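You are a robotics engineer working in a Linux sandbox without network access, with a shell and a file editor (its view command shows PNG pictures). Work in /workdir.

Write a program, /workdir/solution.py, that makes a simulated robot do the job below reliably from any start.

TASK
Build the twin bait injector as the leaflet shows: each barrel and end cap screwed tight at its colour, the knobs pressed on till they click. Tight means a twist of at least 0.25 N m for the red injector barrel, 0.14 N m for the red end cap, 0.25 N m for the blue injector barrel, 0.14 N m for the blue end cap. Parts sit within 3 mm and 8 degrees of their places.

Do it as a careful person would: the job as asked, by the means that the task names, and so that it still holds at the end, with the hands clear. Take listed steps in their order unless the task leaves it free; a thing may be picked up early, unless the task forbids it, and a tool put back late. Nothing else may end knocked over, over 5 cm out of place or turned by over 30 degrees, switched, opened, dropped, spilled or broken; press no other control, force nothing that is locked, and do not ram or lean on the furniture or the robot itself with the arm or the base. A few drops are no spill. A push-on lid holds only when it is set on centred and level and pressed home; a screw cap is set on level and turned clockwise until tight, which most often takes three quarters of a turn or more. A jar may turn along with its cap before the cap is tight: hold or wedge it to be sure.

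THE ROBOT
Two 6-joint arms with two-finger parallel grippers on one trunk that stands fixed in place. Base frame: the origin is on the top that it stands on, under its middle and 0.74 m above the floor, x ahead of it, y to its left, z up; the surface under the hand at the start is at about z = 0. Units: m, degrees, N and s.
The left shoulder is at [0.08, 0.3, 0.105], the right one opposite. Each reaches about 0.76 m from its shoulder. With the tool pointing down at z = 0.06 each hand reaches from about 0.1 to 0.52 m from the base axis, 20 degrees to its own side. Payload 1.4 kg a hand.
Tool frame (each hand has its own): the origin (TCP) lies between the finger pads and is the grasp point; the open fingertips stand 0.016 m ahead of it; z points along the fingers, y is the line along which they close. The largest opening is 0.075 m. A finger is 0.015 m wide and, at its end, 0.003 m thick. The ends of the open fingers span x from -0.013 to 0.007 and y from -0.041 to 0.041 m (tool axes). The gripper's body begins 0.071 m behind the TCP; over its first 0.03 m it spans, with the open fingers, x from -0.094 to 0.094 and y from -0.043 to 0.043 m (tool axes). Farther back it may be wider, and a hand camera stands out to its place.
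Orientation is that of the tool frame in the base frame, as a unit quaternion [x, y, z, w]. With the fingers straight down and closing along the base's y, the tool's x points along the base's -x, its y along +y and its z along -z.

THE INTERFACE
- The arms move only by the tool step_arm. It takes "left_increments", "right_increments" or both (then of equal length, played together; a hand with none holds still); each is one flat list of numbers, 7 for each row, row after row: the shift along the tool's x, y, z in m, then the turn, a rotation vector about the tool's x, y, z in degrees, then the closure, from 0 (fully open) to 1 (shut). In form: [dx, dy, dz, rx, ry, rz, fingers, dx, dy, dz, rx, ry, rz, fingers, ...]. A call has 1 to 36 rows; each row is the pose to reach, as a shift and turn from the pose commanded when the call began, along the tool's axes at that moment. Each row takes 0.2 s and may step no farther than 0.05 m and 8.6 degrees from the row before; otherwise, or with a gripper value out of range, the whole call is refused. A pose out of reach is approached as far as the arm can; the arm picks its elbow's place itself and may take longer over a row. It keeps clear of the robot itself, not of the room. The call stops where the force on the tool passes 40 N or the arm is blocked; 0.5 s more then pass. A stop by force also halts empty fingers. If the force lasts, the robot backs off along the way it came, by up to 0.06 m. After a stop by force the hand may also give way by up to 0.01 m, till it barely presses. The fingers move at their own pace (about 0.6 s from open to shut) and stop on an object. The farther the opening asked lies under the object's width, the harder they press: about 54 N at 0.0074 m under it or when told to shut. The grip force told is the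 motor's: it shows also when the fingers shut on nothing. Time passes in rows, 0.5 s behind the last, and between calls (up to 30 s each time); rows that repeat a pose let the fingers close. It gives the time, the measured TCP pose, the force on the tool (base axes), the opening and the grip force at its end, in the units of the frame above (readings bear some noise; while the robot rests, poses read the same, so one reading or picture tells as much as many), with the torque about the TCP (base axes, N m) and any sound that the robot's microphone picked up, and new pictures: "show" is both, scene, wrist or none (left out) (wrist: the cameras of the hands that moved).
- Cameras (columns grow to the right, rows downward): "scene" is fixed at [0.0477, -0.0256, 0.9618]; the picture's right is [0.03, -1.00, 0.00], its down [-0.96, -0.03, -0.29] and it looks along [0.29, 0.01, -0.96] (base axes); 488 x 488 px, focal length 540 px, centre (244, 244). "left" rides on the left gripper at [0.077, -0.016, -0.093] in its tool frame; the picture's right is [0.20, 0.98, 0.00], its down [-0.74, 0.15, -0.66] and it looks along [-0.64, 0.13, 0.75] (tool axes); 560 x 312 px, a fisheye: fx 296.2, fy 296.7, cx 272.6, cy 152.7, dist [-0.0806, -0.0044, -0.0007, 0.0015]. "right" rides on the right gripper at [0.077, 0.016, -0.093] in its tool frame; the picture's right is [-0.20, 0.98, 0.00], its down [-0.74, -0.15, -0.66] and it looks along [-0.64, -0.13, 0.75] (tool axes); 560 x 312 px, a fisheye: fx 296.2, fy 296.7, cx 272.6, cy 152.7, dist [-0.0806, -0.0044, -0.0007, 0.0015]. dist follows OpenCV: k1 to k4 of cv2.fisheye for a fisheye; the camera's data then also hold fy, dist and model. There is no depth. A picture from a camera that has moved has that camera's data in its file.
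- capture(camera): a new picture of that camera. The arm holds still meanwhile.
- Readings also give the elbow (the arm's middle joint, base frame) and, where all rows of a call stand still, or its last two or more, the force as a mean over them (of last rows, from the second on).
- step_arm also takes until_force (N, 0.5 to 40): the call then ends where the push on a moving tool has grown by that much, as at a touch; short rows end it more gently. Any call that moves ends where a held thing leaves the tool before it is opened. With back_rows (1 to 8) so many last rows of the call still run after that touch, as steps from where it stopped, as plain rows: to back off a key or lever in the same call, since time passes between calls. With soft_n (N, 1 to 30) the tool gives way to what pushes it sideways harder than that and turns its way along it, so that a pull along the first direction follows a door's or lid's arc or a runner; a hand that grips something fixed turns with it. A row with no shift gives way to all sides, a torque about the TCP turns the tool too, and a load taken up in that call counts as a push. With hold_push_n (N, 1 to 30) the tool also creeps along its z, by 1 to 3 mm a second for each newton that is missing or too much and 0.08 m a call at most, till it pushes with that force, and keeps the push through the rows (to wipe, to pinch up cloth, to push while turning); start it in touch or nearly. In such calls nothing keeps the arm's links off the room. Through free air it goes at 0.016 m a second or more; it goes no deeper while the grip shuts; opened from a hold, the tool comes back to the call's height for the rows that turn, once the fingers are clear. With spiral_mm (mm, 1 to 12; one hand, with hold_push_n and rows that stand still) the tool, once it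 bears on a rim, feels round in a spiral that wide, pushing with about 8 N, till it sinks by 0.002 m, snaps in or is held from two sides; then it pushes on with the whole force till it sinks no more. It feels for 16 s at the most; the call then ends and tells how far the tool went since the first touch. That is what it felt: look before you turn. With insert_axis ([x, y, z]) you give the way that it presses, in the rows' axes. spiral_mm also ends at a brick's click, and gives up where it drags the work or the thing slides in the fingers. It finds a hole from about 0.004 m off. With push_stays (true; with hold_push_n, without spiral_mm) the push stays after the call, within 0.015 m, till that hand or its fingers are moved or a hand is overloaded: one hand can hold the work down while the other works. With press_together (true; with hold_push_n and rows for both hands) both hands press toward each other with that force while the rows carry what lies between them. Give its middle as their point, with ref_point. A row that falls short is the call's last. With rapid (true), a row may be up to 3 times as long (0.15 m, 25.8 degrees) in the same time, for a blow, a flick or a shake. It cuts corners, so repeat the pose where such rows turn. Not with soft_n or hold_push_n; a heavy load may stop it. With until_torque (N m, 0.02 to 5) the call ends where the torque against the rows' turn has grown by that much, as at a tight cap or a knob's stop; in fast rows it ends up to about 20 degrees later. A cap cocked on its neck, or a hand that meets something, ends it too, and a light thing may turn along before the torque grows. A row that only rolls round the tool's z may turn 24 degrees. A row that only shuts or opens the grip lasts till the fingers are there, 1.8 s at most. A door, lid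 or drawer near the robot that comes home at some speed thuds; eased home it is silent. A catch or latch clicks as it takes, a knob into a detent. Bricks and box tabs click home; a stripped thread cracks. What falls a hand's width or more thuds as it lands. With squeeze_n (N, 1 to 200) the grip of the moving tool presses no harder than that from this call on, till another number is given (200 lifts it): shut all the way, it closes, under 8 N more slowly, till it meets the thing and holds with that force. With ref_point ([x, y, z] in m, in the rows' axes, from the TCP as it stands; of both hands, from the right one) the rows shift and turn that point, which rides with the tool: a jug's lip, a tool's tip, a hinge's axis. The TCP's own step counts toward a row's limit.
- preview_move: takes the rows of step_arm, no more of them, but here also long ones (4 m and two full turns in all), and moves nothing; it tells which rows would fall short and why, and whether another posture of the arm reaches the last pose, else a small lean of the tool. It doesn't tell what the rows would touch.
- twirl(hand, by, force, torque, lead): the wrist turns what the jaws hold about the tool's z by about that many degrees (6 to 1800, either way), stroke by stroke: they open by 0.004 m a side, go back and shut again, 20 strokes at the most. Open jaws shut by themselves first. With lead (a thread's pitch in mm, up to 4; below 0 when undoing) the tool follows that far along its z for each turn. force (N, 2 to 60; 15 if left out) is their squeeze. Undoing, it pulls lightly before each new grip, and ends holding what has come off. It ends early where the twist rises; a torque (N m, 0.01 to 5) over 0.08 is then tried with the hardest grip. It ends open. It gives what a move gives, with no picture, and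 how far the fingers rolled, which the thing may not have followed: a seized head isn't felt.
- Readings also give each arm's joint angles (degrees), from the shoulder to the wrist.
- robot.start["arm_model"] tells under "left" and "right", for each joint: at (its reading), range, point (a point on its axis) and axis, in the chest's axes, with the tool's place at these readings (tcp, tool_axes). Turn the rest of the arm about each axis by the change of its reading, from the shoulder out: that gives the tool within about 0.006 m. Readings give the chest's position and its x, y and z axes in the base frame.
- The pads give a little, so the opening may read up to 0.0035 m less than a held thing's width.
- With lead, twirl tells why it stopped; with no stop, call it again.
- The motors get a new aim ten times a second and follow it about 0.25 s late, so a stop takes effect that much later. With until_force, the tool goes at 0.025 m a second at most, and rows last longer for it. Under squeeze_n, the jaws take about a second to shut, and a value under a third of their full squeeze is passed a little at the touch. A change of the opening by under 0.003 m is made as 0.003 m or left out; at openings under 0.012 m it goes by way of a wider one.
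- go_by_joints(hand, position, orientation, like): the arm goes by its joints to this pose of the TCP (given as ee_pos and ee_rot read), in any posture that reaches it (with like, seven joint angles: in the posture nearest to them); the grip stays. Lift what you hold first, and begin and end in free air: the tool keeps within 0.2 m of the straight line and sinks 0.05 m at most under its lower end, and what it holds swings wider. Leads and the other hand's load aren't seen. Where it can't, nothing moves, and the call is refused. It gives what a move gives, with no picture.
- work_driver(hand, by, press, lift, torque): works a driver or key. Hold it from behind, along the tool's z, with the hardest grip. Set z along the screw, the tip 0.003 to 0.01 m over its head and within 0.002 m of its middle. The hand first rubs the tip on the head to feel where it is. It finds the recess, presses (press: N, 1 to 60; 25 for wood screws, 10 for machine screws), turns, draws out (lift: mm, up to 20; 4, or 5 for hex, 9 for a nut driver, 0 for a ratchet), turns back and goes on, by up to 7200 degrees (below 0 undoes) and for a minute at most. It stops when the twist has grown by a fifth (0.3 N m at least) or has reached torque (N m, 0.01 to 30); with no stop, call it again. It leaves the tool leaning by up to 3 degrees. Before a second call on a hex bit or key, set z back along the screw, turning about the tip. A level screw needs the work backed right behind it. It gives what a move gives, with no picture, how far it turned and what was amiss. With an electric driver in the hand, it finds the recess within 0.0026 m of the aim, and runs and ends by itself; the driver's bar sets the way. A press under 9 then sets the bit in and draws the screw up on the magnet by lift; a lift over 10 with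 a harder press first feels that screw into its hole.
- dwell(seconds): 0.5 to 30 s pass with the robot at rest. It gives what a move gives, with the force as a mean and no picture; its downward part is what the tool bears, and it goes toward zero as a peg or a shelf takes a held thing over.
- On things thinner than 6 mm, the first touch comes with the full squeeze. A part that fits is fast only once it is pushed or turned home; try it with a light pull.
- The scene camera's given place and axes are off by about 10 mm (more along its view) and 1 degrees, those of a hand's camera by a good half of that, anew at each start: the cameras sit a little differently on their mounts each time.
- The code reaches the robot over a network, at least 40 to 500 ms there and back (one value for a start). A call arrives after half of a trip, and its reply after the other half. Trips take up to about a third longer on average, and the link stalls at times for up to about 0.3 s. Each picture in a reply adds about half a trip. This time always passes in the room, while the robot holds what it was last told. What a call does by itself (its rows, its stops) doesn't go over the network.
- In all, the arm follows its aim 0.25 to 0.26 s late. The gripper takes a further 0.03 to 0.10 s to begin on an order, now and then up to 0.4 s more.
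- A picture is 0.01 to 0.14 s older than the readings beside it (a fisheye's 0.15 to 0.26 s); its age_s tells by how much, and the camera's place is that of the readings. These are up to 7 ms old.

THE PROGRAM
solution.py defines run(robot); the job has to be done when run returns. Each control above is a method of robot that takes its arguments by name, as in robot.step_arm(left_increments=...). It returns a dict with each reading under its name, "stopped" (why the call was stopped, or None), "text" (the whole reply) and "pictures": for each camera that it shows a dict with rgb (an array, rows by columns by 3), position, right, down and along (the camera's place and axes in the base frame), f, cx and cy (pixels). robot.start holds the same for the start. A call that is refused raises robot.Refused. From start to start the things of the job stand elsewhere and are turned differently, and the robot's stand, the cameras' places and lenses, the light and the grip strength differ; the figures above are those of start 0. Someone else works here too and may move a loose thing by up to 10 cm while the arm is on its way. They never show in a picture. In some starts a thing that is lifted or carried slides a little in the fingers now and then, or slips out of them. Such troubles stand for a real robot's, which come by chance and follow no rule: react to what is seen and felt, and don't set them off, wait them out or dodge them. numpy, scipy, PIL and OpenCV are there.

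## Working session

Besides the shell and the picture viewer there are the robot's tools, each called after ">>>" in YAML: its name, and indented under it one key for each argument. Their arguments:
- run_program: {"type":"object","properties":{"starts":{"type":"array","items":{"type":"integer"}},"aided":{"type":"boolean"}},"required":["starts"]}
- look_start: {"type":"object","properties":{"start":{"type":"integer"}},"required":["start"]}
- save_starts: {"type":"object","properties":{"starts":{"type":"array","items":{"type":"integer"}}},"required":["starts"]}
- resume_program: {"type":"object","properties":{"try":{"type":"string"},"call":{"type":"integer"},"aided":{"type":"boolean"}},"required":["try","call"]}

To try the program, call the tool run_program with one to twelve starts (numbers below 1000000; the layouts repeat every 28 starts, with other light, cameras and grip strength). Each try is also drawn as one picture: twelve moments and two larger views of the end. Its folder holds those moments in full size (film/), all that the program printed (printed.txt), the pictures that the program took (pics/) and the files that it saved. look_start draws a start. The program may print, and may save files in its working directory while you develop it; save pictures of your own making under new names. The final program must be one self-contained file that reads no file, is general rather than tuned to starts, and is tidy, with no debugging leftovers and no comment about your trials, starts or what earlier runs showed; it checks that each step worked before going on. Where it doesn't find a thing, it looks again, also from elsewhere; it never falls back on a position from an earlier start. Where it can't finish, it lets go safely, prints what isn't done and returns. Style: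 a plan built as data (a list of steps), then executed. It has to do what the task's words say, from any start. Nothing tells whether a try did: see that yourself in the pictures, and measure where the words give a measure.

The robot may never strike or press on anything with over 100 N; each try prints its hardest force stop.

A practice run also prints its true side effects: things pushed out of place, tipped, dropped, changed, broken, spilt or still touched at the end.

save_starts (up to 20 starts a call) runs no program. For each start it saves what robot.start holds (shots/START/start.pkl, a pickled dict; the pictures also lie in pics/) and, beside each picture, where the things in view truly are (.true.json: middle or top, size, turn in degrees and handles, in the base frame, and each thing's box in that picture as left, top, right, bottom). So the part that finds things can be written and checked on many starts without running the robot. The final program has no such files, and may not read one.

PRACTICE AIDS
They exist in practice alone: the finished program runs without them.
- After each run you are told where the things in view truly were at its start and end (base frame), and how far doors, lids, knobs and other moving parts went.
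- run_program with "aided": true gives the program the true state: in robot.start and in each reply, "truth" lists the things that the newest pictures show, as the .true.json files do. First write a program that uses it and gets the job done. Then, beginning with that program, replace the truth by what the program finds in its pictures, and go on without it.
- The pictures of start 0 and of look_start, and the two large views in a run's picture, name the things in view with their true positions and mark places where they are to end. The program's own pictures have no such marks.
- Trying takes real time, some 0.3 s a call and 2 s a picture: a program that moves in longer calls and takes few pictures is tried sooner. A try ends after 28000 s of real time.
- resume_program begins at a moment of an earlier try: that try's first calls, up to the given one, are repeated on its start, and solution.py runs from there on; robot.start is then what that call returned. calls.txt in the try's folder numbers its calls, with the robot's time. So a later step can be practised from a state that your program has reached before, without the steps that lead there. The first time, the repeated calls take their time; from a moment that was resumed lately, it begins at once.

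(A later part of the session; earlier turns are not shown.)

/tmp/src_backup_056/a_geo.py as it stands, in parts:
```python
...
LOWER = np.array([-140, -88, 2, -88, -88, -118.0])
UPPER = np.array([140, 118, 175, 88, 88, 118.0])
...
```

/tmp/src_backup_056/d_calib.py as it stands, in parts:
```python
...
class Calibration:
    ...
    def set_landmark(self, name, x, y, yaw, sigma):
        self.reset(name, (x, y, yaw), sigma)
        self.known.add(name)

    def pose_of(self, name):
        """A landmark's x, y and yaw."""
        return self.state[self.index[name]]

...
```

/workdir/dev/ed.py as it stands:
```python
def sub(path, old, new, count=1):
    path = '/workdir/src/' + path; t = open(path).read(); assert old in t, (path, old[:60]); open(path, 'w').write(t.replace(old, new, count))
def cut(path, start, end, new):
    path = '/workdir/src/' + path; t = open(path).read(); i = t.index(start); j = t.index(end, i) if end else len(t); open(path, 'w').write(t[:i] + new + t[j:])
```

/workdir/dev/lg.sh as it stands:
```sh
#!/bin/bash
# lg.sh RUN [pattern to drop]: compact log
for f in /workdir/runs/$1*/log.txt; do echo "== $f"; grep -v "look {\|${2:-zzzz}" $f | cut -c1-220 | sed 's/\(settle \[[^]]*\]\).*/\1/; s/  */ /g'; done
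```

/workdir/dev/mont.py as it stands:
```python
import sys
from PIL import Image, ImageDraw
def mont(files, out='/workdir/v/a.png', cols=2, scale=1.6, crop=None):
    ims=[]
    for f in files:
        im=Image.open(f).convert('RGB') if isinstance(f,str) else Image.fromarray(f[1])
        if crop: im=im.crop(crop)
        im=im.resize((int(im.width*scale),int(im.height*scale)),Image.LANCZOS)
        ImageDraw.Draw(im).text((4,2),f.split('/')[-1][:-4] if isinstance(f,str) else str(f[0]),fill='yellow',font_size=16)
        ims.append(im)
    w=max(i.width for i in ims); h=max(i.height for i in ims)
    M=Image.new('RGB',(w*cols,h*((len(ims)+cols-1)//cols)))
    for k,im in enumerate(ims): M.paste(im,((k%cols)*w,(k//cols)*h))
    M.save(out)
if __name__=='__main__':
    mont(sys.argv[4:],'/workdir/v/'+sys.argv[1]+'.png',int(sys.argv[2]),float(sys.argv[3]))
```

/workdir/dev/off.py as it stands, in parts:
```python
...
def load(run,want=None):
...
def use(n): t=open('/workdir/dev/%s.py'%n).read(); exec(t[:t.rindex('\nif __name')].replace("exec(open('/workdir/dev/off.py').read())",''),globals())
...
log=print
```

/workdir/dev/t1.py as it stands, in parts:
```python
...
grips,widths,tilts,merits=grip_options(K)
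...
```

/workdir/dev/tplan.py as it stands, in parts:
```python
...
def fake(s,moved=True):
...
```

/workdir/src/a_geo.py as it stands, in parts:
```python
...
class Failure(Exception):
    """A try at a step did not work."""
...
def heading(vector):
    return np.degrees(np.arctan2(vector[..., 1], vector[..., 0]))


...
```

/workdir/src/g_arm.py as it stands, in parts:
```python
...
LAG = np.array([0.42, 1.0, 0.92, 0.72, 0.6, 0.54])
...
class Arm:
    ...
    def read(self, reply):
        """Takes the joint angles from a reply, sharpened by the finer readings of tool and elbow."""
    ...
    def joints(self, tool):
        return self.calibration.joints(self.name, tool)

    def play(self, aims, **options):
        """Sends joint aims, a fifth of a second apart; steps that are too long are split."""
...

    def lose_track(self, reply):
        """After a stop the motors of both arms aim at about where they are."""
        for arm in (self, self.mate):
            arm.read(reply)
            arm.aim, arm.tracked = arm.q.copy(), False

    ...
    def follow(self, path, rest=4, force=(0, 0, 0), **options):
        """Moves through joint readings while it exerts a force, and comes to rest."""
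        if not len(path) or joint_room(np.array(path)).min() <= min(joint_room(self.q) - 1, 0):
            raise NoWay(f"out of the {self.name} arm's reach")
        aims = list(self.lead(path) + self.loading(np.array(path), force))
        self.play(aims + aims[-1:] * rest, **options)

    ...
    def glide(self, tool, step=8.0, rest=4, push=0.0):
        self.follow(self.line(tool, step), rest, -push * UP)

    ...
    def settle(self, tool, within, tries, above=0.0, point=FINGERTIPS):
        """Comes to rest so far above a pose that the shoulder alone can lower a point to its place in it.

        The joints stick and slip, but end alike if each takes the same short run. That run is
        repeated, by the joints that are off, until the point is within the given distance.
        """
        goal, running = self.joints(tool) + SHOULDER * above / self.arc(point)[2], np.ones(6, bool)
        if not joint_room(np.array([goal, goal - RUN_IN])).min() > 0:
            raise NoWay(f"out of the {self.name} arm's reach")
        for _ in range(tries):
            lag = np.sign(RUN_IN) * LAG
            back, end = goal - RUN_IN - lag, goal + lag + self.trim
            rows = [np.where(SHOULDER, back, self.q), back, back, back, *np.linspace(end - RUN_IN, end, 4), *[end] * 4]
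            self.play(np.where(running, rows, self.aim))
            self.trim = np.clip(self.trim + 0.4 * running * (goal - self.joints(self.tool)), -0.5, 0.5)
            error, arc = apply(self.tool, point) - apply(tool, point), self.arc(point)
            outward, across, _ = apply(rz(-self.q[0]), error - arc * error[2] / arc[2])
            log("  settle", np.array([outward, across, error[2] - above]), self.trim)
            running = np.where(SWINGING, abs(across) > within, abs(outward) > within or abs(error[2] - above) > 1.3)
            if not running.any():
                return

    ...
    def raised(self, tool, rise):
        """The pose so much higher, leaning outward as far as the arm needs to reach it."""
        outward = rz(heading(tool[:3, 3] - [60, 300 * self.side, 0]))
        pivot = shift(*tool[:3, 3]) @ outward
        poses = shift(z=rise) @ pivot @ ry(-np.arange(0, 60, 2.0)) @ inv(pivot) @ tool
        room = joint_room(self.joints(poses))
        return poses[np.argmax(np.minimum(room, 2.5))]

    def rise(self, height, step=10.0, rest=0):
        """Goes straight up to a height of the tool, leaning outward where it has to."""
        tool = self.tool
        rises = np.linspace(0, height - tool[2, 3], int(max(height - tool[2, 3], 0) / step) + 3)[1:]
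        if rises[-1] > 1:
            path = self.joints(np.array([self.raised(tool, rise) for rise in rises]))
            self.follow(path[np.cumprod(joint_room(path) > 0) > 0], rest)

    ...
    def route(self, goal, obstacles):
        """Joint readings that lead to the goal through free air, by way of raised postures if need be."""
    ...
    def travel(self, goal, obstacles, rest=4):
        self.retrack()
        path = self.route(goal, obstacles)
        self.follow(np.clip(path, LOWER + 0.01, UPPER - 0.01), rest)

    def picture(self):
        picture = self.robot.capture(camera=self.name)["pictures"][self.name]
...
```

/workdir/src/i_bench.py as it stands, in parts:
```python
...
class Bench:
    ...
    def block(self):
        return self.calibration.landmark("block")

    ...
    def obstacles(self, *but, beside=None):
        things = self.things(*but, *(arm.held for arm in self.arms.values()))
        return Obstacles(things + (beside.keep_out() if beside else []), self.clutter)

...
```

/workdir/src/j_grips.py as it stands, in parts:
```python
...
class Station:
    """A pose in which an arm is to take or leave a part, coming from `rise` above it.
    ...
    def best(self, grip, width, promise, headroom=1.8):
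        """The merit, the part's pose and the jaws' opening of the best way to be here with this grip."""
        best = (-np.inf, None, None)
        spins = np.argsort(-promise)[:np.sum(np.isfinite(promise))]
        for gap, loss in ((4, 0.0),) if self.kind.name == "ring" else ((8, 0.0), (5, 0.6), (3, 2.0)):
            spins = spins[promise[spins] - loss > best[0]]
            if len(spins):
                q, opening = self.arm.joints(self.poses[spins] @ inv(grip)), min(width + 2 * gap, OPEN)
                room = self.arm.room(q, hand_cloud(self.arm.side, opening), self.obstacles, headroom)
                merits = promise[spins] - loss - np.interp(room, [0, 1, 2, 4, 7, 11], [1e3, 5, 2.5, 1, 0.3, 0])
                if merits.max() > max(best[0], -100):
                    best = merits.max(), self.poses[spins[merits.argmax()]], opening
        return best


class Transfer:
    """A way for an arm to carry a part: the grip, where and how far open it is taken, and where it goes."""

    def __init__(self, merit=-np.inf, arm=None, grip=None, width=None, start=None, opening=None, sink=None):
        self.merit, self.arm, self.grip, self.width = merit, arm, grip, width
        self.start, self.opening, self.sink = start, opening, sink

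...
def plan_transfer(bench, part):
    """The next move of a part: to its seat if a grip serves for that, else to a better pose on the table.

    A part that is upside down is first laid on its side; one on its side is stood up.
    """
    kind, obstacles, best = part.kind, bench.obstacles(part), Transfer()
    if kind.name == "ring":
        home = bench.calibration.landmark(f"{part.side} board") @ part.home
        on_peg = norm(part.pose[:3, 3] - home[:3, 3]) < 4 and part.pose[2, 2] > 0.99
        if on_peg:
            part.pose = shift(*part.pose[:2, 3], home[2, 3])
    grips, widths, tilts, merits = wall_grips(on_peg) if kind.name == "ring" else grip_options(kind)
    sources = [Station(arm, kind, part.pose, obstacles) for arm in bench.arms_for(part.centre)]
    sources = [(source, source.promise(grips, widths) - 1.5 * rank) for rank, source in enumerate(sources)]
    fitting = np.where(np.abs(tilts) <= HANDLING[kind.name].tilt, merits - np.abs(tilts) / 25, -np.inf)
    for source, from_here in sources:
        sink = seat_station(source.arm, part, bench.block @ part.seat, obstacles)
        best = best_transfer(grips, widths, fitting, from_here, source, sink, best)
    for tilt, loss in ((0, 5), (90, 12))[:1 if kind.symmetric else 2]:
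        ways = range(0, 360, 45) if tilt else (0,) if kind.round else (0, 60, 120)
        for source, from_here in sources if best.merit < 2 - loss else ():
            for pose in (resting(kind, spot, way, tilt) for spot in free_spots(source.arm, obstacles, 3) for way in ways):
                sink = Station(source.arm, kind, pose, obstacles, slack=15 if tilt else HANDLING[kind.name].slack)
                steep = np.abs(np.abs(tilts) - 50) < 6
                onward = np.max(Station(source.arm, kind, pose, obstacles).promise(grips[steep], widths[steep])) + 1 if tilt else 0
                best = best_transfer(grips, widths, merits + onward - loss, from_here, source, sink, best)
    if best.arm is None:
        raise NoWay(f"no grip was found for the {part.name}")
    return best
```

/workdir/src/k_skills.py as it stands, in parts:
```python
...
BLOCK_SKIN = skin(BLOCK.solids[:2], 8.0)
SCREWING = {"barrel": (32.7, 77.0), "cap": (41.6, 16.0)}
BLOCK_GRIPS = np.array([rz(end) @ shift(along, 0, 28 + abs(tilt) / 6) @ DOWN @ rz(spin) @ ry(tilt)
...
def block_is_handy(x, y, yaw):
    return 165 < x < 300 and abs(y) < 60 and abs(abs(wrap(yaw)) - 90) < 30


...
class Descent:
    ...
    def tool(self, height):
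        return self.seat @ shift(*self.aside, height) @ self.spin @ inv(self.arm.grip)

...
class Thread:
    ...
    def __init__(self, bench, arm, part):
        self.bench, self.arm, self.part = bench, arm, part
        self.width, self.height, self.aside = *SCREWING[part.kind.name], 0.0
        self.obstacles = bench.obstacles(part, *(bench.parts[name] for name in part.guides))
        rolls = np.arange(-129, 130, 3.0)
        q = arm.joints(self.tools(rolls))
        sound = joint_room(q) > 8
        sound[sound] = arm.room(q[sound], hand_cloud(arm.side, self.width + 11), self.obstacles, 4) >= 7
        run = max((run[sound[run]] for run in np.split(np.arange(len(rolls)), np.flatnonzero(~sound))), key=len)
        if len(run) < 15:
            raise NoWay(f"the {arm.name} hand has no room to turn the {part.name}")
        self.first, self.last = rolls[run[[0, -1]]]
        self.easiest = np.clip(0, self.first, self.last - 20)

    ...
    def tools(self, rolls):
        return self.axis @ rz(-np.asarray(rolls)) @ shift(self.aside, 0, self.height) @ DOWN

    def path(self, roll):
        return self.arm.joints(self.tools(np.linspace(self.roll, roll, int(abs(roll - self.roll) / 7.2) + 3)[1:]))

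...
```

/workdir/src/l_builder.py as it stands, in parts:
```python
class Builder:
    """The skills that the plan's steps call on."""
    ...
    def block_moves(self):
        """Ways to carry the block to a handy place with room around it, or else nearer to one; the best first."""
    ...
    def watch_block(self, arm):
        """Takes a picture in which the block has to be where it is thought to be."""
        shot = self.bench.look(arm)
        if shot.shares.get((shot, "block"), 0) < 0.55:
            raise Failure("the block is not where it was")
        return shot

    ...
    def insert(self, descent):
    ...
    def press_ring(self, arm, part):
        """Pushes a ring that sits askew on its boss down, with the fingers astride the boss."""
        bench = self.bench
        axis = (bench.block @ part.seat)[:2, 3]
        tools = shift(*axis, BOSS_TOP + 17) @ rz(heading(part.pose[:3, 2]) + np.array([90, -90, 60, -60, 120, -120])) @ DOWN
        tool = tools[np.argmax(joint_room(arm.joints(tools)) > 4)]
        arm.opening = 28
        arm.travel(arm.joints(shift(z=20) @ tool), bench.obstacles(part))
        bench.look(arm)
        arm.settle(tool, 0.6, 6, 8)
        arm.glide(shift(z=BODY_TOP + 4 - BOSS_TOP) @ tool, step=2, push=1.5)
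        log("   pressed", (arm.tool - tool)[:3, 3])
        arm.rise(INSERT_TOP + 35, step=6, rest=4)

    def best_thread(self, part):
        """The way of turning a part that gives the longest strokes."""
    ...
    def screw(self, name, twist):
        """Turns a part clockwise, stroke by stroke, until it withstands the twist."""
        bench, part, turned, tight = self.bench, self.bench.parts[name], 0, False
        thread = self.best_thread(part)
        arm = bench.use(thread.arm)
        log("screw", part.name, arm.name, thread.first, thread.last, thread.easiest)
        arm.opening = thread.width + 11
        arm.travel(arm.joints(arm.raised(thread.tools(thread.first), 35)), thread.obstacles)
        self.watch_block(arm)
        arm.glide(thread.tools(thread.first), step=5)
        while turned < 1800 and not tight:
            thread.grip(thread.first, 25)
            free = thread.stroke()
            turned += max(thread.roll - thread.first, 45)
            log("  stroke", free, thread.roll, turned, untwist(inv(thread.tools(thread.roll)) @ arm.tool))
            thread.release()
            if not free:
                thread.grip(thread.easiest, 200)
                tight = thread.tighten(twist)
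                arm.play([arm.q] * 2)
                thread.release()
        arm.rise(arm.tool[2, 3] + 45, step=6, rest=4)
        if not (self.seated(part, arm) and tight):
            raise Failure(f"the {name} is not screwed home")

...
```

View /workdir/v/a.png

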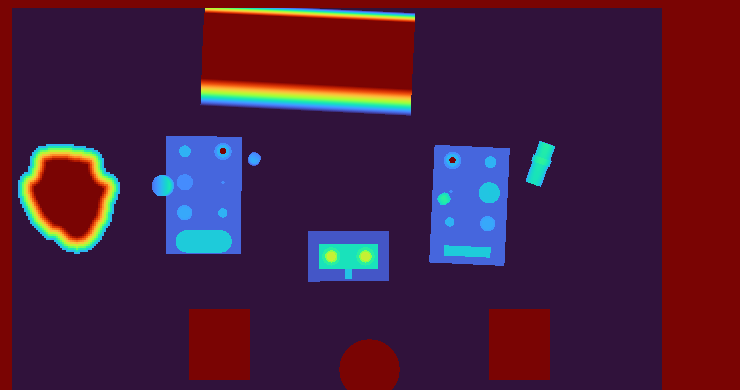

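```bash
cd /workdir; python3 - <<'E'
import sys; sys.path.insert(0,'dev')
from ed import *
sub('j_grips.py','''                steep = np.abs(np.abs(tilts) - 50) < 6
                onward = np.max(Station(source.arm, kind, pose, obstacles).promise(grips[steep], widths[steep])) + 1 if tilt else 0
''','''                onward = Station(source.arm, kind, pose, obstacles).ease(grips[steep], widths[steep], merits[steep]) if tilt else 0
''')
sub('j_grips.py','''    for tilt, loss in ((0, 5), (90, 12))[:1 if kind.symmetric else 2]:
''','''    steep = np.abs(np.abs(tilts) - 52) < 9
    for tilt, loss in ((0, 5), (90, 13))[:1 if kind.symmetric else 2]:
''')
sub('j_grips.py','''        return best


class Transfer:''','''        return best

    def ease(self, grips, widths, merits):
        """The merit of taking the part here with the best of the most promising grips."""
        promise = self.promise(grips, widths)
        return max(merits[k] + self.best(grips[k], widths[k], promise[k])[0] for k in np.argsort(-merits - promise.max(1))[:6])


class Transfer:''')
E
sed -i '/src=Station/,/if np.isfinite/d' dev/t1.py; python3 dev/t1.py; dev/lg.sh 057_start1 'settle|look|take|inspect|stroke True' | awk '$1>=557' | cut -c1-170
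```

```text
[array([334., 178.]), array([350.,  86.]), array([218., 478.])]
left -10.45 [334.   220.5   19.72] 90.0 -90.0 [ 74.36   0.    -7.02   0.   -80.     0.  ]
5.752028465270996
left -9.48 [334.   220.5   19.72] 90.0 -90.0 [  56.63    0.     15.9    -0.   -100.     -0.  ]
4.7510600090026855
left -5.96 [218.  478.    0.5] 0.0 0.0 [-46.19   0.    38.69   0.   125.     0.  ]
0.8992486000061035
== /workdir/runs/057_start1/log.txt
 557 1523 111 CHECKPOINT 557 fit brace
 557 1523 111 STEP fit rod at red
 561 1535 112 inspect rod at red 2 0.74 0.26 [436.72 292.66 12.36] 0.12 71.88
 561 1535 113 plan rod at red left 0.57 True [226.49 76.66 57.2 ] [ 22.68 0. 82.3 -0. -160. -0. ]
 563 1542 113 take rod at red 0.86 [-0. 0. 0.] [ 0.21 0.13 -0.19]
 565 1549 113 settle [0.11 0.51 0.69]
 566 1551 113 gripped 10.9 25.2 11.8 [-0.62 0. -0.7 0. 0.35 0. ]
 568 1554 114 held 0.94 [ 0.89 -0.43 0.53 -0.23 -0.69 -0. ]
 573 1569 114 guides [0.83] [array([-0.24, 0.9 , -0.03])] 0
 573 1569 114 guides [0.79] [array([ 0.12, -0.42, -0.11])] 0.89
 573 1569 114 held 0.86 [-0.68 0.06 0.21 0.01 1.38 0. ]
 575 1574 114 settle [-1.41 0.01 -1.71]
 577 1574 115 guides [0.74] [array([-0.5 , 0.22, 0.08])] 0
 577 1574 115 guides [0.71] [array([-0.02, -0.51, -0.18])] 0.84
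 577 1574 115 held 0.87 [-0.23 0.98 0.3 0.16 -0.12 -0.01]
 578 1579 115 settle [-0.92 -0.57 -0.97]
 579 1583 115 settle [-0.18 0.12 -0.22]
 580 1585 115 dipped 65.5 -6.66 [-1.48 -0.14 0.39 0.11 1.41 0.08]
 581 1591 115 lowered 1.05 [ 0.57 0.64 -0.23 -0.15 0.1 -0.27]
 585 1597 115 guides [0.8] [array([-0.02, 0.48, 0.07])] 0
 585 1597 115 guides [0.79] [array([-0.09, -0.37, -0. ])] 0.93
 585 1597 115 check rod at red 0.81 [-0.05 0.44 -0.05 0.05 -0.13 -0.02] ('T', [235, 76, 112], 0)
 586 1605 115 CHECKPOINT 586 fit rod at red
 586 1605 115 STEP fit rod at blue
 591 1618 117 inspect rod at blue 2 0.71 0.25 [ 418.53 -166.48 12.15] 0.08 -149.87
 591 1618 118 plan rod at blue right 0.59 True [226.32 7.54 57.2 ] [ 22.68 0. 82.3 -0. -160. -0. ]
 593 1626 119 take rod at blue 0.76 [ 0. -0. -0.] [-0.49 -0.41 -0.32]
 595 1633 119 settle [0.83 0.72 1.62]
 596 1636 119 settle [1.45 0.99 1.55]
 597 1640 119 settle [-0.01 1.13 0.53]
 598 1643 119 settle [0.33 0.48 0.5 ]
 599 1646 119 gripped 10.9 27.3 11.8 [-0.12 0. -0.49 0. -0.18 0. ]
 601 1649 119 held 0.78 [ 0.69 -1.13 0.67 -0.43 -0.55 -0. ]
 606 1665 122 guides [0.82] [array([-0.34, -0.33, -0. ])] 1.0
 606 1665 122 guides [0.83] [array([-0.53, -0.11, -0.17])] 0.95
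 606 1665 122 held 0.86 [ 0.09 1.07 1.22 0.39 0.33 -0.01]
 608 1671 122 settle [-0.61 -0.54 -0.84]
 610 1671 123 guides [0.75] [array([-0.11, -0.18, -0.19])] 0.95
 610 1671 123 guides [0.85] [array([-0.8 , -0.22, -0.14])] 0.95
 610 1671 123 held 0.84 [-0.41 -0.02 0.07 0.07 0.11 -0.01]
 611 1676 123 settle [-0.19 0.8 -0.15]
 612 1679 123 settle [-0.57 -0.02 -0.25]
 613 1683 123 settle [-0.32 -0.02 -0.5 ]
 614 1686 123 settle [-0.7 0.1 -0.39]
 615 1690 123 settle [-0.06 0.29 -0.22]
 616 1693 123 settle [ 0. -0.12 -0.23]
 617 1695 123 dipped 65.5 -4.77 [-1.42 0.24 0.41 0.08 0.86 -0.23]
 618 1702 123 lowered 1.26 [ 0.45 -0.05 -0.19 -0.04 0.23 0.19]
 622 1708 123 guides [0.86] [array([-0.37, -0.27, -0.04])] 0.95
 622 1708 123 guides [0.82] [array([-0.66, -0.1 , -0.26])] 0.95
 622 1708 123 check rod at blue 0.64 [-0.52 0.57 0.15 0.35 0.65 0.13] ('T', [235, 7, 112], 0)
 623 1715 124 CHECKPOINT 623 fit rod at blue
 623 1715 124 STEP fit red cap
 628 1726 125 inspect red cap 2 0.89 0.7 [366.69 408.82 10.9 ] 30.4 89.89
 628 1726 126 plan red cap left 0.33 True [227.04 75.94 117.8 ] [ 4.73 0. 15.06 -0. -155. -0. ]
 630 1732 126 take red cap 0.81 [ 0.04 0.1 -0.06] [-0.1 0.22 -0.55]
 632 1739 126 settle [1.24 1.16 1.79]
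 633 1742 126 settle [0.32 0.68 1.4 ]
 634 1746 126 settle [0.93 0.28 0.83]
 635 1749 126 gripped 41.2 17.1 41.6 [ 0.02 0. -1.09 0. 0.03 0. ]
 637 1752 126 held 0.73 [ 1.21 -0.65 0.35 0. -2.29 -0.01]
 642 1767 127 guides [0.7] [array([-0.49, 0.53, -0.28])] 0
 642 1767 127 guides [0.78] [array([-0.19, 0.29, 0.14])] 0.97
 642 1767 127 held 0.77 [ 0.64 0.83 -0.48 0.16 -0.09 0.01]
 643 1772 127 settle [-0.67 -0.67 -2.32]
 644 1775 127 settle [-0.83 -0.48 -1.82]
 645 1779 127 settle [-0.81 -0.56 -0.91]
 647 1785 127 settle [-0.25 -0.76 -0.48]
 649 1785 127 guides [0.79] [array([0.35, 0.19, 0.23])] 0.9
 649 1785 127 guides [0.77] [array([ 0.32, -0.12, -0.12])] 0.92
 649 1785 127 held 0.8 [-1.16 -0.17 0.02 0.06 -0.23 -0. ]
 650 1790 127 settle [-0.15 -0.37 -0.03]
 651 1792 127 dipped 26 -5.68 [ 0.14 -0.2 -0.1 -0.01 1.31 -0.15]
 653 1797 127 settle [ 0.72 -0.27 -0.04]
 655 1797 128 guides [0.85] [array([ 0.71, -0.25, 0.62])] 0.85
 655 1797 128 guides [1.] [array([-0.08, 0.34, 0.16])] 0.93
 655 1797 128 held 0.73 [ 0.1 0.34 -0.63 0.1 -0.2 0. ]
 656 1802 128 settle [-0.74 -0.39 -0.8 ]
 657 1806 128 settle [-0.5 -0.27 -0.03]
 658 1809 128 settle [ 0.1 -0.25 0.75]
 659 1812 128 dipped 10 -5.8 [-0.12 -0.14 0.01 -0.04 1.03 -0.28]
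 660 1814 128 lowered -0.48 [ 0.01 0.32 -0. -0.03 -0.1 -0.14]
 664 1819 128 guides [0.62] [array([ 0.83, -0.1 , 0.47])] 0.92
 664 1819 128 guides [0.78] [array([0.01, 0.47, 0.35])] 0.97
 664 1819 128 check red cap 0.79 [ 0.42 0.07 3.86 0.35 -0.34 0. ] ('T', [235, 76, 126], 0)
 665 1825 129 CHECKPOINT 665 fit red cap
 665 1825 129 STEP screw red cap
 665 1825 129 screw red cap left -117.0 -15.0 -35.0
 671 1841 129 settle [-0.14 0.56 0.22]
 674 1849 129 stroke True -16.36 100.64 [ 0.21 0.03 0.56 0.07 0.12 -0. ]
 680 1864 130 stroke True -17.27 200.37 [ 0.2 -0.33 1.56 0.09 0.25 -0. ]
 686 1880 130 stroke True -17.18 300.18 [ 0.24 -0.05 0.68 -0.06 0.13 0. ]
 692 1895 130 stroke True -17.36 399.82 [ 0.27 -0.06 1.8 -0.05 0.04 0. ]
 698 1910 130 stroke True -17.44 499.38 [-0.21 -0.19 1.05 0.02 0.13 -0. ]
 704 1925 130 stroke True -17.35 599.02 [-0.25 -0.21 1.93 0.1 -0.1 0. ]
 710 1940 131 stroke True -17.24 698.79 [ 0.18 -0.21 2. -0.22 0.09 0. ]
 716 1955 131 stroke True -17.35 798.44 [ 0.14 -0.14 1.98 -0.27 0.27 0. ]
 722 1970 131 stroke True -17.43 898.01 [-0.45 0.08 1.69 -0.14 -0.11 -0. ]
 728 1986 131 stroke True -17.31 997.71 [-0.18 0.12 1.86 -0.17 -0. -0. ]
 734 2000 131 stroke False -57.34 1057.36 [-0.75 -0.29 1.93 -0.4 0.1 0. ]
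 739 2010 132 settle [ 0.45 -0.08 0.92]
 741 2014 132 tighten 1.2 1.18 -34.68 [-0.06, -0.1, 0.15] 
 742 2015 132 tighten 1.8 1.68 -34.54 [0.05, -0.05, 0.25] 
 743 2017 132 tighten 2.4 2.17 -34.32 [0.07, -0.04, 0.24] 
 744 2018 132 tighten 2.4 2.08 -34.03 [0.13, -0.06, 0.25] 
 749 2025 132 guides [0.58] [array([0.36, 0.08, 0.06])] 0.99
 749 2025 132 guides [0.] [] 0
 749 2025 132 check red cap 0.85 [ 0.13 -0.27 0.15 0.46 -0.35 0.1 ] ('T', [235, 76, 121], 0)
 749 2025 132 CHECKPOINT 749 screw red cap
 749 2025 132 STEP fit blue cap
 755 2041 134 inspect blue cap 2 0.71 0.55 [ 353.09 -239.81 11.76] 0.44 150.32
 755 2041 134 plan blue cap right 0.6 True [226.44 8.02 117.8 ] [ 5.29 0. 19.16 -0. -160. -0. ]
 757 2048 135 take blue cap 0.84 [-0. -0. 0.] [ 0.08 0.36 -0.04]
 759 2054 135 settle [ 0.22 -0.2 -0.28]
 760 2056 135 gripped 40.3 16.8 41.6 [-0.13 0. 0.27 0. -0.09 0. ]
 762 2060 135 held 0.69 [-0.44 -0.03 0.03 -0.13 -0.91 0.01]
 767 2073 136 guides [0.67] [array([ 0.48, -0.2 , 0.08])] 0.96
 767 2073 136 guides [0.75] [array([-0.45, -1.32, 0.72])] 0.91
 767 2073 136 held 0.74 [ 0.2 -0.06 0.43 -0.15 -0.09 0.01]
 768 2078 136 settle [ 0.02 0.4 -0.51]
 770 2084 136 settle [-0.19 -0.17 -0.26]
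 772 2084 136 guides [0.73] [array([ 0.12, -0.45, 0.03])] 0.96
 772 2084 136 guides [0.68] [array([-0.45, -0.49, 0.47])] 0.92
 772 2084 136 held 0.75 [-0.35 0.03 0.06 0.03 0.16 0. ]
 773 2089 136 settle [-0.5 0.37 -0.69]
 774 2092 136 settle [0.51 0.39 0.6 ]
 775 2096 136 settle [-0.51 0.26 -0.56]
 776 2099 136 settle [-0.2 0.27 -0.07]
 777 2102 136 dipped 26 -5.23 [-0.03 1.31 0.01 0.25 1.17 -0.16]
 779 2106 136 settle [0.67 0.42 0.81]
 781 2106 136 guides [0.71] [array([ 0.3 , -0. , 0.19])] 0.92
 781 2106 136 guides [0.68] [array([-0.5 , -0.85, 0.52])] 0.92
 781 2106 136 held 0.83 [-0.26 0.23 -0.3 -0.13 -0.08 0.01]
 782 2111 136 settle [-0.24 0.37 -0.93]
 783 2114 136 dipped 10 -5.7 [-0.22 0.45 0.08 0.17 0.92 -0.26]
 784 2116 137 lowered -0.49 [ 0.11 0.57 -0.03 0.13 0.34 -0.26]
 788 2121 137 guides [0.71] [array([ 0.23, -0.09, 0.25])] 0.97
 788 2121 137 guides [0.66] [array([-0.04, -0.28, 0.07])] 0.92
 788 2121 137 check blue cap 0.78 [ 0.03 -0.32 4.16 0.29 -0.36 0.14] ('T', [235, 8, 126], 0)
 789 2128 137 CHECKPOINT 789 fit blue cap
 789 2128 137 STEP screw blue cap
 790 2133 137 screw blue cap left 42.0 114.0 42.0
 796 2150 138 settle [11.52 39.03 42.14]
 797 2154 138 settle [11.86 38.4 42.06]
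 798 2158 138 settle [11.69 38.34 42.2 ]
 799 2161 138 TROUBLE screw blue cap Failure('the blue cap was not gripped for turning') 
 845 2270 139 STEP fit blue cap
 849 2276 140 guides [0.78] [array([ 1.03, -0.21, 0.31])] 0.99
 849 2276 140 guides [0.] [] 0
 849 2276 140 check blue cap 0.79 [-0.16 -0.98 5.05 -0.26 -0.92 -0.07] ('T', [235, 8, 126], 0)
 849 2276 140 CHECKPOINT 849 fit blue cap
 849 2276 140 STEP screw blue cap
 849 2276 140 screw blue cap left 42.0 114.0 42.0
 855 2294 140 settle [-0.83 -4.04 -4.93]
 856 2298 140 settle [-1. -4.21 -2.59]
 857 2301 140 settle [-1.1 -2.26 -2.2 ]
 860 2308 140 stroke True 111.83 69.83 [ 0.14 0.49 2.61 -0.01 -0.18 -0. ]
 864 2318 140 settle [-0.46 -1.79 -1.32]
 865 2321 140 settle [-0.43 -0.77 -0.62]
 868 2328 140 stroke True 111.96 139.79 [-0.23 0.72 0.89 -0.49 0.16 0. ]
 872 2338 140 settle [-0.44 -0.69 -0.03]
 875 2345 141 stroke True 111.87 209.66 [ 0.38 0.6 0.42 -0.35 0.07 0. ]
 879 2355 141 settle [ 0.36 -0.33 0.34]
 882 2362 141 stroke True 112.17 279.82 [ 0.12 0.89 0.67 -0.45 0.12 0. ]
 886 2372 141 settle [-0.74 -0.2 -0.14]
 889 2379 141 stroke True 111.98 349.81 [ 0.52 0.66 0.64 -0.42 -0.05 -0. ]
 893 2389 141 settle [0.45 0.03 0.17]
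 896 2396 141 stroke True 111.96 419.77 [ 0.31 0.53 0.75 -0.33 0.48 0. ]
 900 2406 141 settle [ 0.36 -0.28 -0.65]
 903 2413 141 stroke True 112.0 489.77 [-0.32 0.51 0.93 -0.36 0.08 0. ]
 907 2423 141 settle [-0.47 0.3 -1.05]
 910 2430 141 stroke True 111.97 559.74 [ 1.24 0.91 1.59 -0.36 0.51 0. ]
 914 2440 141 settle [0.44 0.4 0.46]
 917 2447 141 stroke True 111.77 629.51 [ 0.34 0.73 0.47 -0.36 0.47 0. ]
 921 2457 142 settle [-0.46 -0.25 -0.2 ]
 924 2464 142 stroke True 111.85 699.35 [-0.26 0.59 0.72 -0.38 -0.09 -0. ]
 928 2474 142 settle [ 0.08 -0.26 0.13]
 931 2481 142 stroke True 111.54 768.9 [ 1.55 0.49 0.76 -0.3 0.13 0. ]
 935 2491 142 settle [-0.36 -0.38 -0.3 ]
 938 2498 142 stroke True 111.9 838.79 [ 0.17 0.61 0.69 -0.34 0.19 0. ]
 942 2508 142 settle [0.81 0.53 0.54]
 945 2515 142 stroke True 111.88 908.67 [-0.19 0.65 0.49 -0.4 0.05 0. ]
 949 2525 142 settle [ 0.54 -0.53 0.3 ]
 952 2532 142 stroke True 111.64 978.31 [ 1.11 0.6 0.55 -0.39 0.17 0. ]
 956 2542 142 settle [-0.08 0.13 -0.18]
 959 2549 142 stroke True 112.72 1049.03 [ 0.27 0.93 0.57 -0.43 0.22 0. ]
 963 2559 143 settle [-0.48 0.26 0.48]
 966 2565 143 stroke False 74.15 1094.03 [-0.77 0.25 -0.11 -0.64 -0.37 -0. ]
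 971 2575 143 settle [ 0.33 0.2 -0.19]
 973 2578 143 tighten 1.2 1.14 41.72 [0.11, 0.09, 0.19] 
 974 2580 143 tighten 1.8 1.62 41.86 [0.22, 0.25, 0.24] 
 975 2582 143 tighten 2.4 1.67 42.44 [0.15, 0.09, 0.28] 
 976 2583 143 tighten 2.4 1.47 43.2 [0.21, 0.38, 0.24] 
 977 2585 143 tighten 2.4 1.94 43.5 [0.22, 0.23, 0.26] 
 978 2586 143 tighten 2.4 1.94 43.79 [0.21, 0.18, 0.28] 
 983 2593 143 guides [0.72] [array([0.84, 0.07, 0.25])] 0.98
 983 2593 143 guides [0.] [] 0
 983 2593 143 check blue cap 0.82 [-0.11 -0.42 0.28 -0.13 -0.37 0.04] ('T', [235, 8, 121], 0)
 983 2593 143 CHECKPOINT 983 screw blue cap
 983 2593 143 STEP fit link
 989 2613 144 inspect link 2 0.53 0 [ 236.11 -195.61 20.69] 0.31 176.78
 991 2618 145 inspect link 3 0.58 0.18 [ 236.24 -195.74 20.57] 0.41 160.17
 991 2618 145 plan link right 0.81 True [225.93 42.24 149.2 ] [ 2.55 0. 11.64 -0. -160. -0. ]
 993 2627 145 take link 0.85 [-0. -0. -0.03] [ 0.35 0.64 -0.58]
 995 2634 145 settle [ 0.47 -0.74 -0.26]
 996 2636 145 gripped 19.5 23.5 19.8 [ 0.45 0. 0.25 0.34 -0. -180. ]
 998 2639 145 held 0.9 [ 1.17 -0.66 0.78 -0.04 0.38 0.07]
1003 2651 146 guides [0. 0.57] [array([ 0.89, -0.15, 0.09])] 0
1003 2651 146 guides [0.85 0.74] [array([ 0.33, -0.18, 0.31]), array([ 1. , -0.72, 1.08])] 0.87
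1003 2651 146 held 0.84 [-0.68 -0.15 -0.11 -0.05 -0.01 0.01]
1005 2657 146 settle [-0.35 0.15 1.97]
1007 2657 146 guides [0. 0.57] [array([1.03, 0.17, 0.25])] 0
1007 2657 146 guides [0.88 0.71] [array([ 0.4 , -0.04, 0.39]), array([ 1.1 , -0.71, 1.07])] 0.84
1007 2657 146 held 0.83 [ 0.57 0.05 -0.12 -0.14 0.03 -0.07]
1008 2662 146 settle [0.04 0.48 1.22]
1009 2665 146 settle [ 0.24 -0.26 1.01]
1010 2668 146 dipped 18 -4.89 [-0.99 -0.49 0.34 -0.46 1. 0.04]
1011 2671 146 lowered -0.24 [ 0.67 1.12 -0.24 -0.21 0.37 0.24]
1015 2675 147 guides [0.59 0.78] [array([ 0.28, -0.06, 0.03]), array([ 0.28, -0.29, 0.17])] 0
1015 2675 147 guides [0.84 0.67] [array([0.46, 0.08, 0.12]), array([ 0.73, -0.57, 1.08])] 0.9
1015 2675 147 check link 0.79 [ 0.12 -0.34 -0.05 1.52 0.05 -0.31] ('T', [234, 41, 153], 0)
1016 2680 147 CHECKPOINT 1016 fit link
1016 2680 147 STEP fit knob at red
1021 2695 148 inspect knob at red 2 0.78 0.55 [419.9 230.18 0.61] 0.29 -67.36
1021 2695 149 plan knob at red left 1.55 True [225.85 76.35 160.2 ] [ 3.86 0. 18.56 -0. -165. -0. ]
1023 2703 149 take knob at red 0.85 [ 0. -0. 0.] [ 0.31 -0.01 -0.22]
1025 2710 149 settle [-0.52 0.54 -0.23]
1026 2712 149 gripped 22.6 28.5 24 [0.72 0. 0.24 0. 0.09 0. ]
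1028 2715 149 held 0.87 [ 0.37 0.13 0.36 0.09 -0.05 -0. ]
1033 2729 151 guides [0.74] [array([ 0.4 , -0.01, 0.15])] 0.98
1033 2729 151 guides [0.7] [array([0.6 , 0.27, 0.11])] 0
1033 2729 151 held 0.8 [ 1. -0.3 -1.1 0.05 -0. -0. ]
1035 2735 151 settle [-0.22 0.38 -1.41]
1037 2735 151 guides [0.5] [array([0.22, 0.36, 0. ])] 0.97
1037 2735 151 guides [0.95] [array([ 0.8 , -0.3 , -0.66])] 0
1037 2735 151 held 0.82 [-0.28 -0.02 0.65 0.22 0.03 -0.01]
1038 2740 151 settle [ 0.41 -0.23 -1.14]
1039 2743 151 settle [ 0.52 0. -0.43]
1040 2747 151 settle [ 0.04 0.15 -1.05]
1041 2749 151 dipped 10 -5.42 [-1.39 -0.07 0.32 0.03 1.15 -0.14]
1042 2751 151 lowered -0.73 [-0.04 0.59 0. 0.07 0.1 -0.27]
1044 2755 151 press 6 1.79 None
1045 2756 151 press 12 1.33 None
1046 2758 151 heard snap
1046 2758 151 press 16 -0.09 snap
1051 2765 152 guides [0.33] [] 0
1051 2765 152 guides [0.42] [array([0.19, 0.07, 0. ])] 0
1051 2765 152 check knob at red 0.83 [ 0.42 0.79 0.57 -0.57 0.42 -0.04] ('T', [235, 76, 168], 0)
1052 2771 152 CHECKPOINT 1052 fit knob at red
1052 2771 152 STEP fit knob at blue
1057 2785 154 inspect knob at blue 2 0.87 0.6 [ 341.85 -148.22 12.42] 0.06 -78.79
1057 2785 155 plan knob at blue right 1.31 True [225.58 8.85 160.2 ] [ 4.95 0. 18.22 -0. -160. -0. ]
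1059 2794 156 take knob at blue 0.81 [ 0. 0. -0.] [ 0.19 -0.36 -0.16]
1061 2800 156 settle [1.06 0.35 0.73]
1062 2804 156 settle [0.44 0.36 0.2 ]
1063 2806 156 gripped 22.6 28.1 24 [-0.05 0. -0.2 0. 0.04 0. ]
1065 2809 156 held 0.82 [0.59 0.01 0.19 0.11 0.04 0. ]
1070 2824 156 guides [0.81] [array([ 0.32, -0.45, 0.08])] 0.94
1070 2824 157 guides [0.93] [array([ 0.24, -0.39, 0.08])] 0.91
1070 2824 157 held 0.84 [-0.03 0.97 0.54 -0.1 -0.21 0. ]
1072 2829 157 settle [ 0.39 0.06 -0.7 ]
1074 2829 157 guides [0.75] [array([ 0.21, -0.53, -0. ])] 1.0
1074 2829 157 guides [1.] [array([ 0.17, -0.42, 0.13])] 0.91
1074 2829 157 held 0.8 [-0.14 -0.24 0.09 0.1 -0.05 0. ]
1075 2834 157 settle [-0.07 -0.25 -0.1 ]
1076 2837 157 dipped 10 -5.4 [-0.93 -0.24 0.3 0. 0.93 -0.35]
1077 2839 157 lowered -1.12 [-0.22 -0.03 0.07 0.08 0.42 0.05]
1079 2842 157 press 6 1.95 None
1080 2844 157 press 12 0.74 None
1081 2846 157 heard snap
1081 2846 157 press 16 -0.46 snap
1086 2852 157 guides [0.42] [array([ 0.4, -0.7, -0. ])] 0
1086 2852 157 guides [0.58] [array([ 0.19, -0.18, -0. ])] 0.9
1086 2852 157 check knob at blue 0.85 [ 0.25 -0.2 0.69 -0.28 0.28 0. ] ('T', [236, 8, 168], 0)
1087 2860 157 CHECKPOINT 1087 fit knob at blue
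1087 2860 157 STEP clear hands
1091 2869 158 CHECKPOINT 1091 clear hands
```

```bash
cd /workdir; sed -n 789,800p runs/057_start1/calls.txt | cut -c1-200; dev/lg.sh 057_start1 'xxxx' | awk '$1>=789 && $1<=799' | cut -c1-170; cat > dev/t1.py <<'E'
exec(open('/workdir/dev/off.py').read())
cal,S,D=load('057_start1',lambda n:n in (792,793,795,852,854,863))
print([(s.n,s.name,s.q,s.strain) for s in S])
ims=[np.clip(s.rgb,0,255).astype(np.uint8) for s in S][:4]; ims+=[ims[0]*0]*(4-len(ims))
cv2.imwrite('v/a.png',np.vstack([np.hstack(ims[:2]),np.hstack(ims[2:])])[...,::-1])
E
python3 dev/t1.py; sed -n 100,186p src/b_shapes.py | grep -n -A32 "def gripper_body"
```

```text
789 2128.1 s step_arm
790 2132.7 s step_arm
791 2138.3 s step_arm
792 2138.8 s capture
793 2143.4 s step_arm
794 2145.4 s step_arm
795 2145.8 s capture
796 2149.9 s step_arm
797 2153.8 s step_arm
798 2157.7 s step_arm
799 2161.2 s step_arm
800 2162.8 s step_arm
 789 2128 137 CHECKPOINT 789 fit blue cap
 789 2128 137 STEP screw blue cap
 790 2133 137 screw blue cap left 42.0 114.0 42.0
 796 2150 138 settle [11.52 39.03 42.14]
 797 2154 138 settle [11.86 38.4 42.06]
 798 2158 138 settle [11.69 38.34 42.2 ]
 799 2161 138 TROUBLE screw blue cap Failure('the blue cap was not gripped for turning') 
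[(792, 'left', array([-63.05,  19.18,  70.69,  83.58,   5.77, -39.63]), array([-1.9 ,  1.61, -0.44,  0.38, -4.58,  0.77])), (795, 'left', array([-62.91,  18.7 ,  72.56,  81.05,   8.23, -39.73]), array([-2.1 ,  4.83,  4.14, -1.83, -8.55,  1.86])), (854, 'left', array([-64.43,  22.49,  75.93,  80.23,   0.3 , -38.27]), array([ 0.23,  1.02, -1.04,  0.42, -0.01, -0.13])), (863, 'left', array([-64.69,  22.5 ,  75.96,  80.24,   0.31, -38.27]), array([ 0.49,  0.96, -0.99,  0.39,  0.58,  0.42]))]
58:def gripper_body(side):
59-    """The gripper without its fingers, with its camera and that camera's stalk, a little oversize."""
60-    return [box(-96, 9, -47, 47, -103, -69), cylinder(34, -200, -100, x=-44),
61-            box(68, 108, -18 * side - 20, -18 * side + 20, -127, -86),
62-            np.vstack([box(-15, -10, -14, 14, -150, -118), box(75, 80, -18 * side - 10, -18 * side + 10, -125, -100)])]
63-
64-
65-def thinned(points, spacing):
66-    return points[np.unique((points / spacing).round(), axis=0, return_index=True)[1]]
67-
68-
69-def skin(solids, spacing):
70-    """Points on the surfaces of convex solids."""
71-    points = []
72-    for solid in solids:
73-        hull = ConvexHull(solid)
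74-        points += [solid[hull.vertices]]
75-        for a, b, c in solid[hull.simplices]:
76-            count = int(np.ceil(2 * max(norm(b - a), norm(c - a), norm(c - b)) / spacing))
77-            u, v = np.indices((count + 1, count + 1)).reshape(2, -1, 1) / count
78-            points.append((a + u * (b - a) + v * (c - a))[(u + v)[:, 0] <= 1])
79-    return thinned(np.vstack(points), spacing)
80-
81-
82-FINGER_SKIN = np.vstack([FINGER_TIP, skin([FINGER_TIP], 3.5), FINGER_ROOT, skin([FINGER_ROOT], 9)])
83-BODY_SKIN = {side: skin(gripper_body(side), 13) for side in (1, -1)}
84-BODIES = {side: Shape(gripper_body(side), edged=0) for side in (1, -1)}
85-KEEP_OUT = {1: Shape([box(-70, 70, -70, 70, 0, 264)], edged=0), 2: Shape([box(-40, 300, -70, 70, -20, 110)], edged=0),
86-            6: Shape([box(-120, 130, -72, 72, -280, -60), box(-50, 50, -60, 60, -60, 20)], edged=0)}
87-LINK_SKINS = {2: skin([box(20, 245, -36, 36, 20, 96)], 30), 3: skin([box(-42, 80, -42, 42, -112, 36)], 25)}
```

View /workdir/v/a.png

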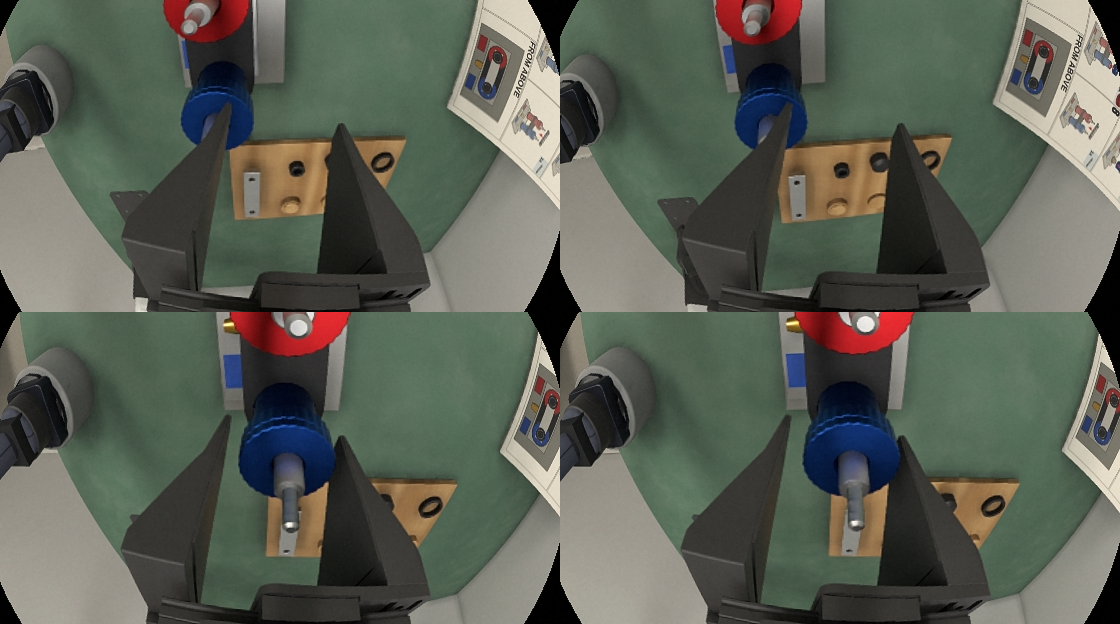

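```bash
cd /workdir; python3 - <<'E'
import sys; sys.path.insert(0,'dev')
from ed import *
sub('k_skills.py','''bench.obstacles(part, *(bench.parts[name] for name in part.guides))''','''bench.obstacles(part)''')
sub('l_builder.py','''        arm.travel(arm.joints(arm.raised(thread.tools(thread.first), 35)), thread.obstacles)
        self.watch_block(arm)
        arm.glide(thread.tools(thread.first), step=5)
''','''        arm.travel(arm.joints(arm.raised(thread.tools(thread.first), thread.hover)), bench.obstacles())
        self.watch_block(arm)
        arm.glide(arm.raised(thread.tools(thread.first), 28), step=6, rest=0)
        arm.glide(thread.tools(thread.first), step=5)
''')
sub('k_skills.py','''SCREWING = {"barrel": (32.7, 77.0), "cap": (41.6, 16.0)}''','''SCREWING = {"barrel": (32.7, 77.0, 40.0), "cap": (41.6, 16.0, 60.0)}''')
sub('k_skills.py','''self.width, self.height, self.aside = *SCREWING''','''self.width, self.height, self.hover, self.aside = *SCREWING''')
sub('l_builder.py','''        arm.rise(arm.tool[2, 3] + 45, step=6, rest=4)
        if not (self.seated''','''        arm.rise(arm.tool[2, 3] + thread.hover, step=6, rest=4)
        if not (self.seated''')
sub('g_arm.py','''            self.play(np.where(running, rows, self.aim))
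''','''            self.play(np.where(running, rows, self.aim))
            self.check_free()
''')
sub('g_arm.py','''        self.follow(np.clip(path, LOWER + 0.01, UPPER - 0.01), rest)
''','''        self.follow(np.clip(path, LOWER + 0.01, UPPER - 0.01), rest)
        self.check_free()
''')
sub('g_arm.py','''    def lose_track(self, reply):''','''    def check_free(self):
        """In free air the joints come to rest near their aims."""
        if np.max(np.abs(self.aim - self.q) - LAG) > 2.0:
            log("   (strain)", self.name, self.aim - self.q)
        if np.max(np.abs(self.aim - self.q) - LAG) > 3.5:
            raise Failure(f"the {self.name} hand is held up by something")

    def lose_track(self, reply):''')
E
cat > dev/tall.py <<'E'
exec(open('/workdir/dev/off.py').read())
use('tplan')
for s in map(int,sys.argv[1:]):
    b=fake(s,False)
    if b is None: continue
    B=Builder.__new__(Builder); B.bench=b
    if not block_is_handy(*b.calibration.pose_of('block')):
        a,g,way=next(B.block_moves()); b.calibration.set_landmark('block',*way[-1,:2,3],heading(way[-1,:3,0]),(1,1,1))
    o='%d %s'%(s,b.calibration.pose_of('block').round())
    for n in ORDER:
        p=b.parts[n]; ms=[]
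        if p.pose is None: o+=' ?'+n; p.pose=b.block@p.seat; continue
        for it in range(5):
            try: tr=plan_transfer(b,p)
            except NoWay as e: ms.append('NOWAY'); break
            ms.append('%s%.0f'%(tr.arm.name[0],tr.merit))
            if tr.sink.watch: break
            p.pose=tr.sink.pose
        p.pose=b.block@p.seat; p.fitted=p.seat
        if len(ms)>2 or 'NOWAY' in ms or tr.merit<-1.5: o+=' | %s %s'%(n,','.join(ms))
        if p.kind.name in SCREWING:
            try:
                t=B.best_thread(p); o+=' [%s %d]'%(t.arm.name[0],t.last-t.first); t.arm.opening=t.width+11
                t.arm.route(t.arm.joints(t.arm.raised(t.tools(t.first),t.hover)),b.obstacles())
            except NoWay as e: o+=' [%s]'%e
    print(o,flush=True)
E
(OMP_NUM_THREADS=1 timeout 560 python3 dev/tall.py $(seq 0 13) > v/o1.txt 2>&1 &) ; OMP_NUM_THREADS=1 timeout 560 python3 dev/tall.py $(seq 14 26) > v/o2.txt 2>&1; sleep 15; cat v/o1.txt v/o2.txt
```

```text
0 [210.   0. -90.] | red barrel l-10,l-5,l1 [l 234] [r 234] [l 96] [r 96]
1 [225.  45. -90.] [l 234] [l 231] [l 102] [l 60]
2 [225. -45.  90.] | insert at blue r-14,r-8,r2 [r 234] [r 231] [r 102] [r 60]
3 [225.   0. -90.] | insert at red l-14,l-7,l2 | insert at blue r-14,r-6,r2 [l 234] [r 234] | brace l-2 [l 96] [r 96]
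4 [225. -45. -90.] [r 231] [r 234] [r 60] [r 102]
5 [225.  45. -90.] | insert at red l-12,l-6,l2 [l 234] [l 231] [l 102] [l 60] | knob at blue r-12,r-6,r2
6 [225.  45.  90.] [l 231] [l 234] [l 60] [l 102] | knob at red l-12,l-6,l2
7 [225.   0. -90.] [l 234] [r 234] [l 96] [r 96]
8 [225.  30. -90.] | insert at blue r-14,r-6,r2 [l 234] [r 231] [l 102] [r 54]
9 [225.   0.  90.] [r 234] [l 234] [r 96] [l 96]
10 [225. -30. -90.] [l 231] | blue barrel r-10,r-5,r1 [r 234] [l 54] [r 102]
11 [225.   0. -90.] [l 234] [r 234] [l 96] [r 96]
12 [290.  18.  92.] | insert at blue r-5 | red barrel l-10,l-5,l0 [r 60] [l 231] [no hand has room to turn the red cap] [l 54]
13 [ 180.  -45. -108.] [r 231] [r 237] [r 231] [r 78] | knob at blue r-12,r-6,r2
14 [ 180.  -45. -108.] | red barrel l-10,l-5,l1 [r 231] [r 237] [r 231] [r 78]
15 [180.   0. 108.] [r 234] [l 111] [r 111] [no hand has room to turn the blue cap]
16 [195.   0. -72.] [l 234] | blue barrel r-10,r-5,r1 [r 234] [l 72] [r 111] | knob at blue r-12,r-6,r2
17 [180. -30.  90.] [r 234] [l 156] [r 93] [r 72]
18 [225.   0. -90.] [l 234] [r 234] [l 96] [r 96]
19 [ 180.   45. -108.] | insert at blue r-14,r-6,r2 | red barrel l-10,l-5,l1 [l 234] [l 105] [l 114] [l 102]
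20 [225.   0. -90.] [l 234] [r 234] [l 96] [r 96]
22 [225.  30.  90.] [r 231] [l 234] [r 54] [l 102]
23 [225. -45. -90.] [r 231] [r 234] [r 60] [r 102] | knob at blue r-11,r-6,r2
24 [225.  30. -90.] [l 234] [r 231] [l 102] [r 54]
25 [210.  15. 108.] [r 231] [l 234] [r 78] [l 78] | link r-4 | knob at red l-12,l-6,l2
26 [225.  30. -90.] | red barrel l-10,l-5,l1 [l 234] [r 231] [l 102] [r 54] | knob at red l-12,l-5,l2
```

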